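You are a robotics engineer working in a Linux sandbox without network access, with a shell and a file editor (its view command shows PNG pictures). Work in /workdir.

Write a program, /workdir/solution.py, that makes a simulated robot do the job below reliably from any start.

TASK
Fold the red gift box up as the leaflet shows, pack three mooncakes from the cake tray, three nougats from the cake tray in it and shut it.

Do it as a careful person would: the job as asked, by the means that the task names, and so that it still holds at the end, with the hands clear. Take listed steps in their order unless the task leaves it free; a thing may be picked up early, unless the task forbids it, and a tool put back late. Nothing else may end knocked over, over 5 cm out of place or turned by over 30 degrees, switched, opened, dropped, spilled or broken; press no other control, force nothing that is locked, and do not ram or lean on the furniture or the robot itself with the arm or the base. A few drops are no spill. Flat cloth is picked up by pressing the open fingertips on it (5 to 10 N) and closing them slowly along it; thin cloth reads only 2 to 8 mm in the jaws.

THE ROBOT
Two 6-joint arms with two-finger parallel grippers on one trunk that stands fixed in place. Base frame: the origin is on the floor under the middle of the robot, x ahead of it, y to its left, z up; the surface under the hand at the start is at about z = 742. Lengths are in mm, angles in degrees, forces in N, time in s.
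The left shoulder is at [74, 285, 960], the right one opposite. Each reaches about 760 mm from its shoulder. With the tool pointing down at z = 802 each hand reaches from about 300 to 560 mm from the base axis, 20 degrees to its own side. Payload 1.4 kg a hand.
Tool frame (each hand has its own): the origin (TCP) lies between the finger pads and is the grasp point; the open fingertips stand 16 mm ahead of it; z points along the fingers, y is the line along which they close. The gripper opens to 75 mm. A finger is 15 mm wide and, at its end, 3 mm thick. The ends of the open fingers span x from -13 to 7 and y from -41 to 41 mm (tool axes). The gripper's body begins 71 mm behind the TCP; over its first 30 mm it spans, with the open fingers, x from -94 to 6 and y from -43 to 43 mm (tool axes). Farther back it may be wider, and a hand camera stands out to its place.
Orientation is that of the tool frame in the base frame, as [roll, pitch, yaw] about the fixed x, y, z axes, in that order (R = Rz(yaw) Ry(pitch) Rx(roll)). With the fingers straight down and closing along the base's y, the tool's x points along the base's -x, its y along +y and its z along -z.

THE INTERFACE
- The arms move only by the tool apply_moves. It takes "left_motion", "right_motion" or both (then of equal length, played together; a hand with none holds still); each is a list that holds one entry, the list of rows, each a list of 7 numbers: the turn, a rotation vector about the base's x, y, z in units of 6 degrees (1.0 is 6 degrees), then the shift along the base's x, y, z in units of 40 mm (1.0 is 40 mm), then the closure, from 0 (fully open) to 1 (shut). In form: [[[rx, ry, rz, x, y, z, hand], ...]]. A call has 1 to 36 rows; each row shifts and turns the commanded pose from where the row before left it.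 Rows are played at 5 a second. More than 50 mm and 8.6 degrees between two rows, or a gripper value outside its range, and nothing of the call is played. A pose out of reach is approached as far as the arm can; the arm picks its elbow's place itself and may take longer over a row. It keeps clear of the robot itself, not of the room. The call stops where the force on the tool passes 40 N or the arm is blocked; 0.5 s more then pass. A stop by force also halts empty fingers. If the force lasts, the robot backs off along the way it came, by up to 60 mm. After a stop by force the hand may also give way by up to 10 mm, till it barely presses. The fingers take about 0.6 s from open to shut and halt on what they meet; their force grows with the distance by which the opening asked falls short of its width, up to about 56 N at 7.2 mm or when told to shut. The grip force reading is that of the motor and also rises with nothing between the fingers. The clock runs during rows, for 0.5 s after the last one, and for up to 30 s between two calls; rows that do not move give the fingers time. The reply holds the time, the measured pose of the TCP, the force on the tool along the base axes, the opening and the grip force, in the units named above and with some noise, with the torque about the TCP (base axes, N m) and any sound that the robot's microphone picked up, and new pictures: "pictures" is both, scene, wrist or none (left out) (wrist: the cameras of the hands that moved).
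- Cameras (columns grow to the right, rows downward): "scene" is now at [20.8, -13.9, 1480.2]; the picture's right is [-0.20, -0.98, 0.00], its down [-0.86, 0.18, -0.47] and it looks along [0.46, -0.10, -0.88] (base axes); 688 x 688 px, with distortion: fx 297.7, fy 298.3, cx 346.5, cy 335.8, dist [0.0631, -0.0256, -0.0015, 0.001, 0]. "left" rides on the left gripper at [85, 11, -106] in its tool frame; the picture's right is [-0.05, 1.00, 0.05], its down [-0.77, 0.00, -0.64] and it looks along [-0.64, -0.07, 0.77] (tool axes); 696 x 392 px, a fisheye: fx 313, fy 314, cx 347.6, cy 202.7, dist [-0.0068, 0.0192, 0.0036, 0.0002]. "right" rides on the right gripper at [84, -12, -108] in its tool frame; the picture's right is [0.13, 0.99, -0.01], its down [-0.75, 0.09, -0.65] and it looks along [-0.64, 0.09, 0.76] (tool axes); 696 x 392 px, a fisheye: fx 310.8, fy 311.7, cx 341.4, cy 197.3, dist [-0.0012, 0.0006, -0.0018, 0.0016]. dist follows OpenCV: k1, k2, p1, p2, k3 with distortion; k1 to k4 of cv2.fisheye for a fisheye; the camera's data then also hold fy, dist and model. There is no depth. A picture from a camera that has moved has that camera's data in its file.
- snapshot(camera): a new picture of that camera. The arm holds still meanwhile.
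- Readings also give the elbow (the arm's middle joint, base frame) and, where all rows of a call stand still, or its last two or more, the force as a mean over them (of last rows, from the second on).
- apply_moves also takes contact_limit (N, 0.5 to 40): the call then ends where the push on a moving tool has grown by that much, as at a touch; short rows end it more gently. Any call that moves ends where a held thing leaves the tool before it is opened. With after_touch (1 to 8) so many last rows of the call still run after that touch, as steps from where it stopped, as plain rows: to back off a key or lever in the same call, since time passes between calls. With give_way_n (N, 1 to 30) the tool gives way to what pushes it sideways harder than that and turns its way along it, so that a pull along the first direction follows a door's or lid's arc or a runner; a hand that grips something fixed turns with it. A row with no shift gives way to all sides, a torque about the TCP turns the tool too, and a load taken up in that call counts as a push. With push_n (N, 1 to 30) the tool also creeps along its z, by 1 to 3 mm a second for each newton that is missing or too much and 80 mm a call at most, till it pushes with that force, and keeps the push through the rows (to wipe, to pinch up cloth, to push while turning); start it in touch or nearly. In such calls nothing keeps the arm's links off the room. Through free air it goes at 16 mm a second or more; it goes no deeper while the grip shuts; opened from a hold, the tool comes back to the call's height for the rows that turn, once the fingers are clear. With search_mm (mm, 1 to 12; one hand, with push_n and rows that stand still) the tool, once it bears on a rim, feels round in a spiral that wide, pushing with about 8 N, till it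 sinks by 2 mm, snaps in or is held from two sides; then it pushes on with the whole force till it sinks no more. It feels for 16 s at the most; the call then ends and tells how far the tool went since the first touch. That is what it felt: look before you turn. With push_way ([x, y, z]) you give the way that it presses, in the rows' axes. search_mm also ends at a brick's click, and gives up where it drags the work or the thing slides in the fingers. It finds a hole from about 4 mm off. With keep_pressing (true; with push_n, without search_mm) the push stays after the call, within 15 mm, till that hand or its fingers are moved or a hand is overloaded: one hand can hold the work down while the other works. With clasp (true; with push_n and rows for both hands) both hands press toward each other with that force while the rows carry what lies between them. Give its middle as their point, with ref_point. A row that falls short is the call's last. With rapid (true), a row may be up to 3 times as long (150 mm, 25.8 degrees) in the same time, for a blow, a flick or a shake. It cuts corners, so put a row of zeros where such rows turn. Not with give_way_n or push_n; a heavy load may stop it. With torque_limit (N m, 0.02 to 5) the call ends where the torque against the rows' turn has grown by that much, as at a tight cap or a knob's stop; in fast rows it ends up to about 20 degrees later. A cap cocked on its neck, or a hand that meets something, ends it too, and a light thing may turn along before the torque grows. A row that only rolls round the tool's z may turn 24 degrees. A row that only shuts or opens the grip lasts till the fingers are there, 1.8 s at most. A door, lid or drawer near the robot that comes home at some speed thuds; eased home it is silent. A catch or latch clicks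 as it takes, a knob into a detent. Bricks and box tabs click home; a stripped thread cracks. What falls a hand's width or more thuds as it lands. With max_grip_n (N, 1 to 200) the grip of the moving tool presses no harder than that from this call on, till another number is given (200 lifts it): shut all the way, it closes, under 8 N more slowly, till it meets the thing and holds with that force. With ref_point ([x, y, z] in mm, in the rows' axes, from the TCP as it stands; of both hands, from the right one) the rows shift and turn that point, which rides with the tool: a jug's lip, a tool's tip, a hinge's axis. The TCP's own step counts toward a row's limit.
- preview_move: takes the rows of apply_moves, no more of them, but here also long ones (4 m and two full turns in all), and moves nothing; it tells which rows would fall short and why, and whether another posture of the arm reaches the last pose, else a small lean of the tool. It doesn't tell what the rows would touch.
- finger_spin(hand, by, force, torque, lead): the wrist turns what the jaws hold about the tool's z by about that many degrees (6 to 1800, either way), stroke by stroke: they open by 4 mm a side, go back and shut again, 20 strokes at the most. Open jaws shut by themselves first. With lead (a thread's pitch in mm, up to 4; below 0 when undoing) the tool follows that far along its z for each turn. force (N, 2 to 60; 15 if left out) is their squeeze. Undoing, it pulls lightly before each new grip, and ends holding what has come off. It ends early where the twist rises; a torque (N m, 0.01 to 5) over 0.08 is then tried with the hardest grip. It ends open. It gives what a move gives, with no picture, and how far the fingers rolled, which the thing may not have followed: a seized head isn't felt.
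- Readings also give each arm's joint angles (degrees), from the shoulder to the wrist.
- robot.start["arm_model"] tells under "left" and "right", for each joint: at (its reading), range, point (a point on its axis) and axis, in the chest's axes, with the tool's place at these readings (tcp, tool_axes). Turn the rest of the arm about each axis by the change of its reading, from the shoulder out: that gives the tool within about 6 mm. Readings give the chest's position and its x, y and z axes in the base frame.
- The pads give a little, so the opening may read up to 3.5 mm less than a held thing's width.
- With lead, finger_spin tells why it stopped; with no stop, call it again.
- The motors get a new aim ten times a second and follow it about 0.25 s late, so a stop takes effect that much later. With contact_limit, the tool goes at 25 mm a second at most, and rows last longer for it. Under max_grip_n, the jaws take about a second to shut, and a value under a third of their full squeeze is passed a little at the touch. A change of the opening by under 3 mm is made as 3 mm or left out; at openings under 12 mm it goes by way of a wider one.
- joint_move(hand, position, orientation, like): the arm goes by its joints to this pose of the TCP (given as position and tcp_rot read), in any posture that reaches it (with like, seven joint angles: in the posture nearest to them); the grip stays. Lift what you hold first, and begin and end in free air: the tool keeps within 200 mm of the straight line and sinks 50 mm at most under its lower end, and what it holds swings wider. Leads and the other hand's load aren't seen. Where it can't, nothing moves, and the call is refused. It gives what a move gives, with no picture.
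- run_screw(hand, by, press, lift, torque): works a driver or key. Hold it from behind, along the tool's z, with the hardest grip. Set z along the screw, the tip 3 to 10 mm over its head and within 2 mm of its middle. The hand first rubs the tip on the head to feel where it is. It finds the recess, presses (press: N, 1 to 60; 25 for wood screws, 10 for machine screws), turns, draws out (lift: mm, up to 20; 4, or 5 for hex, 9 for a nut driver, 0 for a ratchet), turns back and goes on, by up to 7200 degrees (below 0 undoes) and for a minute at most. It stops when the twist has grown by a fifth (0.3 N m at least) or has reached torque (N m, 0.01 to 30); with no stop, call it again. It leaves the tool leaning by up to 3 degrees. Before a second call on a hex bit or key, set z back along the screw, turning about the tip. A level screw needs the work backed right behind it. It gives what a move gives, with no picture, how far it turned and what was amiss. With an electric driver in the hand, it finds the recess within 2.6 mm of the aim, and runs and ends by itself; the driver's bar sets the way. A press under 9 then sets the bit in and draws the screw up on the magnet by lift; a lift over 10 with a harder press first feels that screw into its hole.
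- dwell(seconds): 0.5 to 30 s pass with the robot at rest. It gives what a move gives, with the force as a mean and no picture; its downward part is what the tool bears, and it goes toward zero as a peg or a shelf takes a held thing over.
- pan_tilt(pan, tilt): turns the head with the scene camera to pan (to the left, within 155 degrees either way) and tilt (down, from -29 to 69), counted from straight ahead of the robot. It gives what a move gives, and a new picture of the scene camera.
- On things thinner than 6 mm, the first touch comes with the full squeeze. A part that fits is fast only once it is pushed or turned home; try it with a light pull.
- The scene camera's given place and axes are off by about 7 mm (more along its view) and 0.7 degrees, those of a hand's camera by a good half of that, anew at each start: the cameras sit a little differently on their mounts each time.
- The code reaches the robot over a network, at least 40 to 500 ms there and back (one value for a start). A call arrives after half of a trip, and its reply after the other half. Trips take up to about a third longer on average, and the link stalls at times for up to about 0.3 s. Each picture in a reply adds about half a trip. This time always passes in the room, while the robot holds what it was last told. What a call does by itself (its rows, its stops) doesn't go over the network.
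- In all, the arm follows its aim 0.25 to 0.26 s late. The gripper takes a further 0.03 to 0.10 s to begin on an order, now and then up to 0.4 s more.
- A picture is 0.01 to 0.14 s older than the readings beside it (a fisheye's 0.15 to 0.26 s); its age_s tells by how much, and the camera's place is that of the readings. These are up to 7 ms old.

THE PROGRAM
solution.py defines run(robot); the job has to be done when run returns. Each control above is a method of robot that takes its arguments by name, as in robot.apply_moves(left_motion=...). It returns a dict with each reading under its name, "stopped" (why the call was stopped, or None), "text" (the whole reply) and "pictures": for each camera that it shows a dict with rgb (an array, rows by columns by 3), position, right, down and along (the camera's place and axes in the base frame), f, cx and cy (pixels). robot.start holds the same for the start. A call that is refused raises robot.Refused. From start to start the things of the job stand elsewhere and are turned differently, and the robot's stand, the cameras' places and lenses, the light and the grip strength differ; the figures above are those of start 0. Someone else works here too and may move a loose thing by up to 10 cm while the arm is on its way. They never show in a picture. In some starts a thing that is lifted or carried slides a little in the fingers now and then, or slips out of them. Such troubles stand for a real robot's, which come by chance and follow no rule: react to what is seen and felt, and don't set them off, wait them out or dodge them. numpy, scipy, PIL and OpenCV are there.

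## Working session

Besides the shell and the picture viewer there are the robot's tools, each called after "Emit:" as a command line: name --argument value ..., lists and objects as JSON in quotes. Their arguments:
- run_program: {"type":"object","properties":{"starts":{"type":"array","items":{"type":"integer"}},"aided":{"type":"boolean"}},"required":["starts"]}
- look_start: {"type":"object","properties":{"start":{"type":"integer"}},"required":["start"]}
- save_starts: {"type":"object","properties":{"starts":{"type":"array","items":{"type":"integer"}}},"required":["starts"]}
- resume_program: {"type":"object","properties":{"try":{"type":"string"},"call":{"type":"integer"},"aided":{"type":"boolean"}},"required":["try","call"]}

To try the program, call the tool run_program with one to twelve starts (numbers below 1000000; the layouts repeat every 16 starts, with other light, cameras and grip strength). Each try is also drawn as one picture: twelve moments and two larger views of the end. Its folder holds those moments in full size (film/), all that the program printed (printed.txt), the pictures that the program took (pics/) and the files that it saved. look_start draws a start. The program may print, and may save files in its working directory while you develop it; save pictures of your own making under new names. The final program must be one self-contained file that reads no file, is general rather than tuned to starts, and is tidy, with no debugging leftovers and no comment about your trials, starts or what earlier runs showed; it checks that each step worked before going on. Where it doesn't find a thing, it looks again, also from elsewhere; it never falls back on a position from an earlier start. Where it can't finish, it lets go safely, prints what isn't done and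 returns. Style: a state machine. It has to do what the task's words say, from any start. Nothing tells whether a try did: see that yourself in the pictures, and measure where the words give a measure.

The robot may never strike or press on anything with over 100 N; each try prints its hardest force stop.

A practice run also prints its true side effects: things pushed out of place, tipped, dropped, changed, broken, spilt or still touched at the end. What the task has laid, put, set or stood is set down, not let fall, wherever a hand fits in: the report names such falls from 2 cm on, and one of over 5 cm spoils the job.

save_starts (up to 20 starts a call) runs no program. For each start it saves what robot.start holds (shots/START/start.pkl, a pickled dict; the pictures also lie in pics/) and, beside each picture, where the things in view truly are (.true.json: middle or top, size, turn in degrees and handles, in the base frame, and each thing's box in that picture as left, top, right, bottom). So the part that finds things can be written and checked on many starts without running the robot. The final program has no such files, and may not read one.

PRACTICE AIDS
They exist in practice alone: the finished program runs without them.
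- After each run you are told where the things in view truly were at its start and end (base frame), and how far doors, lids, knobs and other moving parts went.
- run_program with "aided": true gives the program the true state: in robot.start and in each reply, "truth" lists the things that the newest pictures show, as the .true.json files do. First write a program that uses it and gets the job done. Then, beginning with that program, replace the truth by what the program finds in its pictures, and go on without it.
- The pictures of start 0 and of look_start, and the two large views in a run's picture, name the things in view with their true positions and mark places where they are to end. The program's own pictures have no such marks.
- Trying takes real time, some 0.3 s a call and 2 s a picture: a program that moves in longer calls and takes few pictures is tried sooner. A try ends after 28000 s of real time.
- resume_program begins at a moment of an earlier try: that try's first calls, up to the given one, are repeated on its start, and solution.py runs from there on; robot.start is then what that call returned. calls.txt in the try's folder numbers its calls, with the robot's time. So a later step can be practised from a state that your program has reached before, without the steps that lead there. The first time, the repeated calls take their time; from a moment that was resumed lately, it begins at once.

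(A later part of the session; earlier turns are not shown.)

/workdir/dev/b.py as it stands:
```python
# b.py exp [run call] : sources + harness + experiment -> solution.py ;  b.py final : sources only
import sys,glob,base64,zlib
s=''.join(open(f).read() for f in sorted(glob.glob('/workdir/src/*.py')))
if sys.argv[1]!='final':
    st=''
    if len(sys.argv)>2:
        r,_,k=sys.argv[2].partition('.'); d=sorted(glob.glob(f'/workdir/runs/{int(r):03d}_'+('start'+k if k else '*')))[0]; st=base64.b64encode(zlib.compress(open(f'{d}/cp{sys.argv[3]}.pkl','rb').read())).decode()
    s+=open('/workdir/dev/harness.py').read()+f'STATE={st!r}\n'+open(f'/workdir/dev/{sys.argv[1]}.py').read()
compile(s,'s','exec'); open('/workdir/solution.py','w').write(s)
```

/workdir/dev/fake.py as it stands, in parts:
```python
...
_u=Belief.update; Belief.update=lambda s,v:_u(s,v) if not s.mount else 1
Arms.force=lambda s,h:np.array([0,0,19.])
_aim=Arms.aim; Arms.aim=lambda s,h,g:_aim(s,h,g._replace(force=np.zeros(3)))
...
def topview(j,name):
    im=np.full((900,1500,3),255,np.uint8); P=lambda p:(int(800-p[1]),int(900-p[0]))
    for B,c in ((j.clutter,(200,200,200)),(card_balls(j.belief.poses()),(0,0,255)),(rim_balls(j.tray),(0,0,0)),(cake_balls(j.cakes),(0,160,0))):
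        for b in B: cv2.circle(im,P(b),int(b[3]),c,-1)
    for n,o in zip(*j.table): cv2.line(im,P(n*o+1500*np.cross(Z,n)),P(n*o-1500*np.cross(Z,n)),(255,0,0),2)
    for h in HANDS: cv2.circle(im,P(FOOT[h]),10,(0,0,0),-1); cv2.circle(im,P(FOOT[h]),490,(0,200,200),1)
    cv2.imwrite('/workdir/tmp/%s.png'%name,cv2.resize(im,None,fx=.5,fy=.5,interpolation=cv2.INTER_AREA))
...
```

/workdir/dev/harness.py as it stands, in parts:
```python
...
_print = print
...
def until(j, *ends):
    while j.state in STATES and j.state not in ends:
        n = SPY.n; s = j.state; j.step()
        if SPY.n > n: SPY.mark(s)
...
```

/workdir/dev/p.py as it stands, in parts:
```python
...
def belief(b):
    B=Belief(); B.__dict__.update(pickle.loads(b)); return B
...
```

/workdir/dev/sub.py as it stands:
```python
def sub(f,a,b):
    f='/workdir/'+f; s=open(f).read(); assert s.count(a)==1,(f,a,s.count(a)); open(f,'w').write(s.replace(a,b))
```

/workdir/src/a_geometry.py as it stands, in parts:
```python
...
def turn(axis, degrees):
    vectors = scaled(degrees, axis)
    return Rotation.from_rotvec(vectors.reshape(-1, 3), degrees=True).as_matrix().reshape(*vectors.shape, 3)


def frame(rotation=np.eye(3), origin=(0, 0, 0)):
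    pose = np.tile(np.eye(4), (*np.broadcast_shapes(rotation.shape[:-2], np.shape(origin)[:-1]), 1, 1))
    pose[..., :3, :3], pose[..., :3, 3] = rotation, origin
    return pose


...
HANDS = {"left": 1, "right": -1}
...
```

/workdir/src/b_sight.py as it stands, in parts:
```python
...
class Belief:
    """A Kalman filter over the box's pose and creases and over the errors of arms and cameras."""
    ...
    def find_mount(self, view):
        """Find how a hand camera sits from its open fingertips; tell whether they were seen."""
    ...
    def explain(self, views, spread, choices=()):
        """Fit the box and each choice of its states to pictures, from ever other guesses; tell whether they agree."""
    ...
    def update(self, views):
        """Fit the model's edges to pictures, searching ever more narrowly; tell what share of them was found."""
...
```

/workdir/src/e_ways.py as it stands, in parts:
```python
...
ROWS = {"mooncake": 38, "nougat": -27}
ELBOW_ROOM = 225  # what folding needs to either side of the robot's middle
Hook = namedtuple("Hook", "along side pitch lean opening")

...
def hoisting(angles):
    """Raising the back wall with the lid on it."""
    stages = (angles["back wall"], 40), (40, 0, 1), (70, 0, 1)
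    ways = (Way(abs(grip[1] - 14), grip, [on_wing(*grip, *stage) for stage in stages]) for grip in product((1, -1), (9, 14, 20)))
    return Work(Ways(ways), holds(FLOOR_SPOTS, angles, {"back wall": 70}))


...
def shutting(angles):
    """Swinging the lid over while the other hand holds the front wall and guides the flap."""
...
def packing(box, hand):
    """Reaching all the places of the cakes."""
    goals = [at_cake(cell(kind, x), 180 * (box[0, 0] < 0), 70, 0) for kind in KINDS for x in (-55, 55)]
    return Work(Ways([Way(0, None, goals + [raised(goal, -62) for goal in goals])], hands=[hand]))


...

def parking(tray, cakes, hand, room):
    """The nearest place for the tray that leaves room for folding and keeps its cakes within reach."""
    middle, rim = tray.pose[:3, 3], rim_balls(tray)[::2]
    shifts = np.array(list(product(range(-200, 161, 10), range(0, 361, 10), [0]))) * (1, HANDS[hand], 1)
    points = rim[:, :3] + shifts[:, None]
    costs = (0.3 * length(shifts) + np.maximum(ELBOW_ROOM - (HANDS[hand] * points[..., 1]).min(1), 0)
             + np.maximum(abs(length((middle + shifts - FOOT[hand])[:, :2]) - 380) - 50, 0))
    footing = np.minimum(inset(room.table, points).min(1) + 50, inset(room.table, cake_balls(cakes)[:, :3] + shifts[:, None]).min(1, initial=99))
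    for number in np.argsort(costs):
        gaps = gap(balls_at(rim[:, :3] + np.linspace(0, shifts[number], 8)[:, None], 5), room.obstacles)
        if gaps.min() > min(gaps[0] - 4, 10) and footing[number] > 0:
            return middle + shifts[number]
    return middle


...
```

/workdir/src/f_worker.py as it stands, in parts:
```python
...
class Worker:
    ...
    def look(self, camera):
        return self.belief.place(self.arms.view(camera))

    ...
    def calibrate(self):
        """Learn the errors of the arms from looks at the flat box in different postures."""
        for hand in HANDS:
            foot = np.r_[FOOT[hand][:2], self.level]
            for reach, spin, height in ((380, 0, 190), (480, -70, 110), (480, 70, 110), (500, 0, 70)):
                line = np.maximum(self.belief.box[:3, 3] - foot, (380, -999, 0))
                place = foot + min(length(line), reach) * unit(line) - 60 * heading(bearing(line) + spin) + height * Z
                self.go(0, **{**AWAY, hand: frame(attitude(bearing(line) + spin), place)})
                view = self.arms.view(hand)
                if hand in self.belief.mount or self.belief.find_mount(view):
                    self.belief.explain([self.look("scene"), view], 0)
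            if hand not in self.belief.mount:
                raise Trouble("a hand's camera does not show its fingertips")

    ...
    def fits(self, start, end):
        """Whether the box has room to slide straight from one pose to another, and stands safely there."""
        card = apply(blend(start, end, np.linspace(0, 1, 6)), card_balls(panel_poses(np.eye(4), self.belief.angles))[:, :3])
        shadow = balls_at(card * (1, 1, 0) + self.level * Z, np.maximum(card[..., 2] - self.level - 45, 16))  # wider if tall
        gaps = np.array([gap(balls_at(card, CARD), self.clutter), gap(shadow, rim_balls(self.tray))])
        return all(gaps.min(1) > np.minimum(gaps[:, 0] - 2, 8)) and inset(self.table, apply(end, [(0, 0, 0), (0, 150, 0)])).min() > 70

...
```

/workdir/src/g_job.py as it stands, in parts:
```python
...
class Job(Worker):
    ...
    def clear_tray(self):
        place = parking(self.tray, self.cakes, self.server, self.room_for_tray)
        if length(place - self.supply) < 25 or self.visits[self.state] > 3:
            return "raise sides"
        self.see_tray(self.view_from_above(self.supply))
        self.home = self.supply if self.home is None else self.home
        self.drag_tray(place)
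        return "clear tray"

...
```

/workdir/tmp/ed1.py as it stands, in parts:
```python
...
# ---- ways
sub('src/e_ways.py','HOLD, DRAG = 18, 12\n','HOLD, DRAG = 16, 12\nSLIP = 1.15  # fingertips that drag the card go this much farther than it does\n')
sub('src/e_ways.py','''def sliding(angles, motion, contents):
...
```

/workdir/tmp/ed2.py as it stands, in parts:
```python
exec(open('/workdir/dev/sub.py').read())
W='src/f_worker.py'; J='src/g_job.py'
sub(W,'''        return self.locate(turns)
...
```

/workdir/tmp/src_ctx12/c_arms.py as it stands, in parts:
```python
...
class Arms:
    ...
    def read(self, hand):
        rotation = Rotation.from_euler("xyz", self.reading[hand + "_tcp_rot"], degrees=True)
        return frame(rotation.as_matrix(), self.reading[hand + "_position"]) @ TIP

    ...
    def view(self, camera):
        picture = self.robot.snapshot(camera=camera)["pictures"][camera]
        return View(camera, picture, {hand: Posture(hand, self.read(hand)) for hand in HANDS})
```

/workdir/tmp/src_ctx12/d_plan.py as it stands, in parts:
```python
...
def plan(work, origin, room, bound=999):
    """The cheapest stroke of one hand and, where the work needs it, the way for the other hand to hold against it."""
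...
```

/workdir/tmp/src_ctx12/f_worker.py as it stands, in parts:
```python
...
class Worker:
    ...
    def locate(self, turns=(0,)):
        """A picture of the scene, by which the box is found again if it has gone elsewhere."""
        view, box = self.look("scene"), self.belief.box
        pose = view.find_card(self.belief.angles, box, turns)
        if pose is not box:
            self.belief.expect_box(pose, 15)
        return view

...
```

```bash
cd /workdir && cat > tmp/ed3.py <<'E'
exec(open('/workdir/dev/sub.py').read())
sub('src/f_worker.py','''                view = self.arms.view(hand)
                if hand in self.belief.mount or self.belief.find_mount(view):
                    self.belief.explain([self.look("scene"), view], 0)
''','''                view, scene = self.arms.view(hand), self.look("scene")
                if hand in self.belief.mount or self.belief.find_mount(view):
                    self.belief.locate(scene)
                    self.belief.update([view, scene])
''')
sub('dev/fake.py','[0,0,19.]','[0,0,15.]')
E
python tmp/ed3.py; python dev/b.py full && (python dev/fake.py 17 & python dev/fake.py 30; wait)
```

```text
17 cpu 77 |fb|ft|ct slide (400,0,19)|rs|rs|te|te|te|te|rf slide (380,-60,19)|rf slide (440,-60,19)|cl|cl|cl slide (400,30,-15)|rb|fc......|sl|cb|cb|rt|rt|cl END done|e
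30 cpu 134 |fb|ft|ct|rs slide (420,150,165)|rs|te|te|te|te|rf|rf|cl slide (440,150,165) ARMS ['bend', 'stroke'] (5) ARMS ['bend', 'lift'] (2)|cl|cl slide (320,120,-165) ARMS ['go', 'travel'] (7)|rb|fc....|tc DECK ['go', 'travel'] right (264,133,812) (-14) DECK ['step', 'place_cake'] right (261,132,807) (-19) DECK ['step', 'place_cake'] right (264,133,747) (-26) DECK ['step', 'place_cake'] right (264,133,761) (-26)|pc|tc DECK ['go', 'travel'] right (281,70,812) (-7) DECK ['step', 'place_cake'] right (278,69,807) (-13) DECK ['step', 'place_cake'] right (281,70,747) (-12) DECK ['step', 'place_cake'] right (281,70,761) (-12)|pc|sl|cb|rt|rt|cl END done|e
```

```bash
cd /workdir && cat > dev/e9.py <<'E'
def main(j):
    until(j,'raise back')
    import pickle
    box=j.belief.box; A=j.belief.angles
    topview(j,'top30')
    works=(hoisting(A),packing(box,j.server),shutting({**A,'back wall':27}))
    for yaw in (165,180,195):
        _print('yaw',yaw)
        for y in range(0,271,30):
            o=''
            for x in range(320,500,20):
                t=frame(turn(Z,yaw),(x,y,box[2,3]))
                o+=' '+'/'.join('%2.0f'%min(plan(w,t,j.room,99).cost,99) for w in works)+('f' if j.fits(box,t) else '-')
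            _print(y,o.replace('99','--'))
E
python dev/b.py e9 && python dev/fake.py 30
```

```text
yaw 165
0  --/--/--- --/--/--- --/--/--- --/13/41- --/ 8/31- --/ 8/31- --/ 8/29- --/--/31- --/--/31-
30  --/--/--- --/--/--- --/--/--- --/13/41- --/ 8/31- --/17/31- --/--/29- --/--/31- --/--/31-
60  --/--/--- --/--/--- --/--/--- --/13/42- --/--/32- --/--/32- --/--/29- --/--/32- --/--/33-
90  --/--/--- --/--/--- --/--/--- --/--/43- --/--/33- --/--/33- --/--/32f --/--/34f --/--/42-
120  --/--/--f --/--/--f --/--/--f --/--/44f --/--/34f --/--/35f --/--/35f --/--/44f --/--/---
150  --/--/--f --/--/--f --/--/--f --/--/46f --/--/37f --/--/38f --/--/46f --/--/--f --/--/--f
180  --/--/--f --/--/--f --/--/--f --/--/67f --/--/--f --/--/--f --/--/--f --/--/--f --/--/--f
210  --/--/--f --/--/--f --/--/--f --/--/--f --/--/--f --/--/--f --/--/--f --/--/--f --/--/--f
240  --/--/--f --/--/--f --/--/--f --/--/--f --/--/--f --/--/--f --/--/--f --/--/--f --/--/--f
270  --/--/--f --/--/--f --/--/--f --/--/--f --/--/--f --/--/--f --/--/--f --/--/--f --/--/--f
yaw 180
0  54/--/31- 58/--/30- 62/--/28- 65/10/28- --/ 8/29- --/ 8/29- --/ 8/28- --/--/28- --/--/28-
30  56/--/31- 61/--/30- 65/--/28- --/ 9/28- --/ 8/29- --/15/29- --/--/28- --/--/28- --/--/28-
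60  60/--/31- 69/--/31- --/--/29- --/ 8/29- --/--/29- --/--/29- --/--/29- --/--/29- --/--/29-
90  --/--/32- --/--/31- --/--/30- --/--/30- --/--/30- --/--/30- --/--/30- --/--/31f --/--/---
120  --/--/33f --/--/32f --/--/31f --/--/31f --/--/32f --/--/32f --/--/33f --/--/--f --/--/---
150  --/--/34f --/--/33f --/--/33f --/--/34f --/--/35f --/--/41f --/--/--f --/--/--f --/--/---
180  --/--/37f --/--/35f --/--/36f --/--/37f --/--/--f --/--/--f --/--/--f --/--/--f --/--/---
210  --/--/49f --/--/48f --/--/--f --/--/--f --/--/--f --/--/--f --/--/--f --/--/--f --/--/---
240  --/--/--f --/--/--f --/--/--f --/--/--f --/--/--f --/--/--f --/--/--f --/--/--f --/--/---
270  --/--/--f --/--/--f --/--/--f --/--/--f --/--/--f --/--/--f --/--/--f --/--/--f --/--/---
yaw 195
0  39/--/31- 41/--/28- 43/--/28- 46/ 9/28- 46/ 6/28- 54/ 6/28- 63/ 6/28- --/--/28- --/--/28-
30  40/--/32- 42/--/28- 45/--/28- 52/ 9/28- 55/ 6/28- 59/ 7/28- --/--/28- --/--/28- --/--/28-
60  42/--/32- 48/--/29- 52/--/29- 55/ 8/29- 66/--/29- --/--/28- --/--/29- --/--/29- --/--/---
90  49/--/33- 52/--/29- 61/--/30- --/--/30- --/--/30f --/--/30- --/--/30- --/--/--- --/--/---
120  62/--/35f --/--/30f --/--/31f --/--/31f --/--/31f --/--/33- --/--/--- --/--/--- --/--/---
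150  --/--/35f --/--/32f --/--/33f --/--/33f --/--/--- --/--/--- --/--/--- --/--/--- --/--/---
180  --/--/35f --/--/34f --/--/40f --/--/--f --/--/--- --/--/--- --/--/--- --/--/--- --/--/---
210  --/--/42f --/--/--f --/--/--f --/--/--f --/--/--- --/--/--- --/--/--- --/--/--- --/--/---
240  --/--/--f --/--/--f --/--/--f --/--/--f --/--/--- --/--/--- --/--/--- --/--/--- --/--/---
270  --/--/--f --/--/--f --/--/--f --/--/--f --/--/--f --/--/--- --/--/--- --/--/--- --/--/---
30 cpu 111 |fb|ft|ct|rs slide (420,150,165)|rs|te|te|te|te|rf|rf|cl slide (440,150,165) ARMS ['bend', 'stroke'] (5) ARMS ['bend', 'lift'] (2)|cl|cl|e
```

View /workdir/tmp/top30.png

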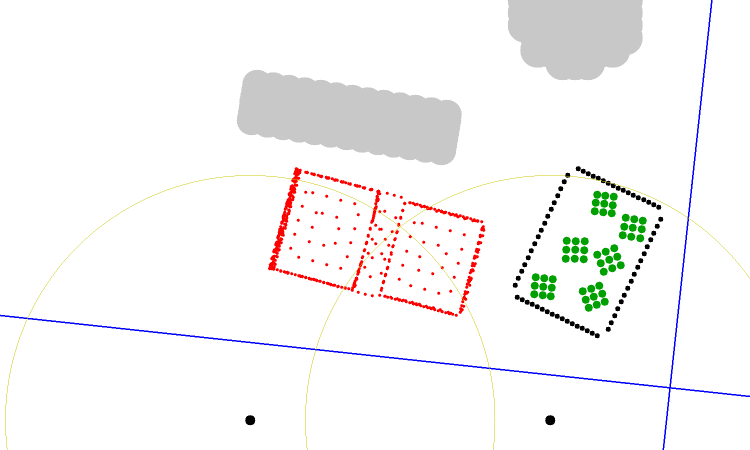

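```bash
cd /workdir && cat > tmp/ed4.py <<'E'
exec(open('/workdir/dev/sub.py').read())
E_='src/e_ways.py'
sub(E_,"ELBOW_ROOM = 225  # what folding needs to either side of the robot's middle\n","FRONT_ROOM, LID_ROOM = 225, 340  # what the work needs beside the robot's middle, at each end of the box\n")
sub(E_,'def parking(tray, cakes, hand, room):','def parking(tray, cakes, box, hand, room):')
sub(E_,'''    points = rim[:, :3] + shifts[:, None]
''','''    points, needed = rim[:, :3] + shifts[:, None], LID_ROOM if box[1, 1] * HANDS[hand] > 0 else FRONT_ROOM
''')
sub(E_,'np.maximum(ELBOW_ROOM -','np.maximum(needed -')
sub('src/g_job.py','parking(self.tray, self.cakes, self.server','parking(self.tray, self.cakes, self.belief.box, self.server')
E
python tmp/ed4.py; python dev/b.py full && (python dev/fake.py 30 & python dev/fake.py 24; wait); ls runs/09*_start14 runs/077_start30 -d; python dev/p.py 77.30 3:scene 2>&1 | tail -1
```

```text
30 cpu 112 |fb|ft|ct|rs slide (420,120,165)|rs|te|te|te|te|rf|rf|cl slide (460,90,165)|cl|cl slide (400,30,-165) ARMS ['go', 'travel'] (5)|rb|fc......|sl|cb|rt|rt|cl END done|e
24 cpu 129 |fb|ft|ct slide (380,60,5)|rs|rs|te|te|te|te|rf|rf slide (400,-30,5)|cl|cl|cl slide (380,60,5)|rb|fc......|sl|cb|cb|rt|rt|cl END done|e
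runs/093_start14
runs/094_start14
IndexError: list index out of rangels: cannot access 'runs/077_start30': No such file or directory
```

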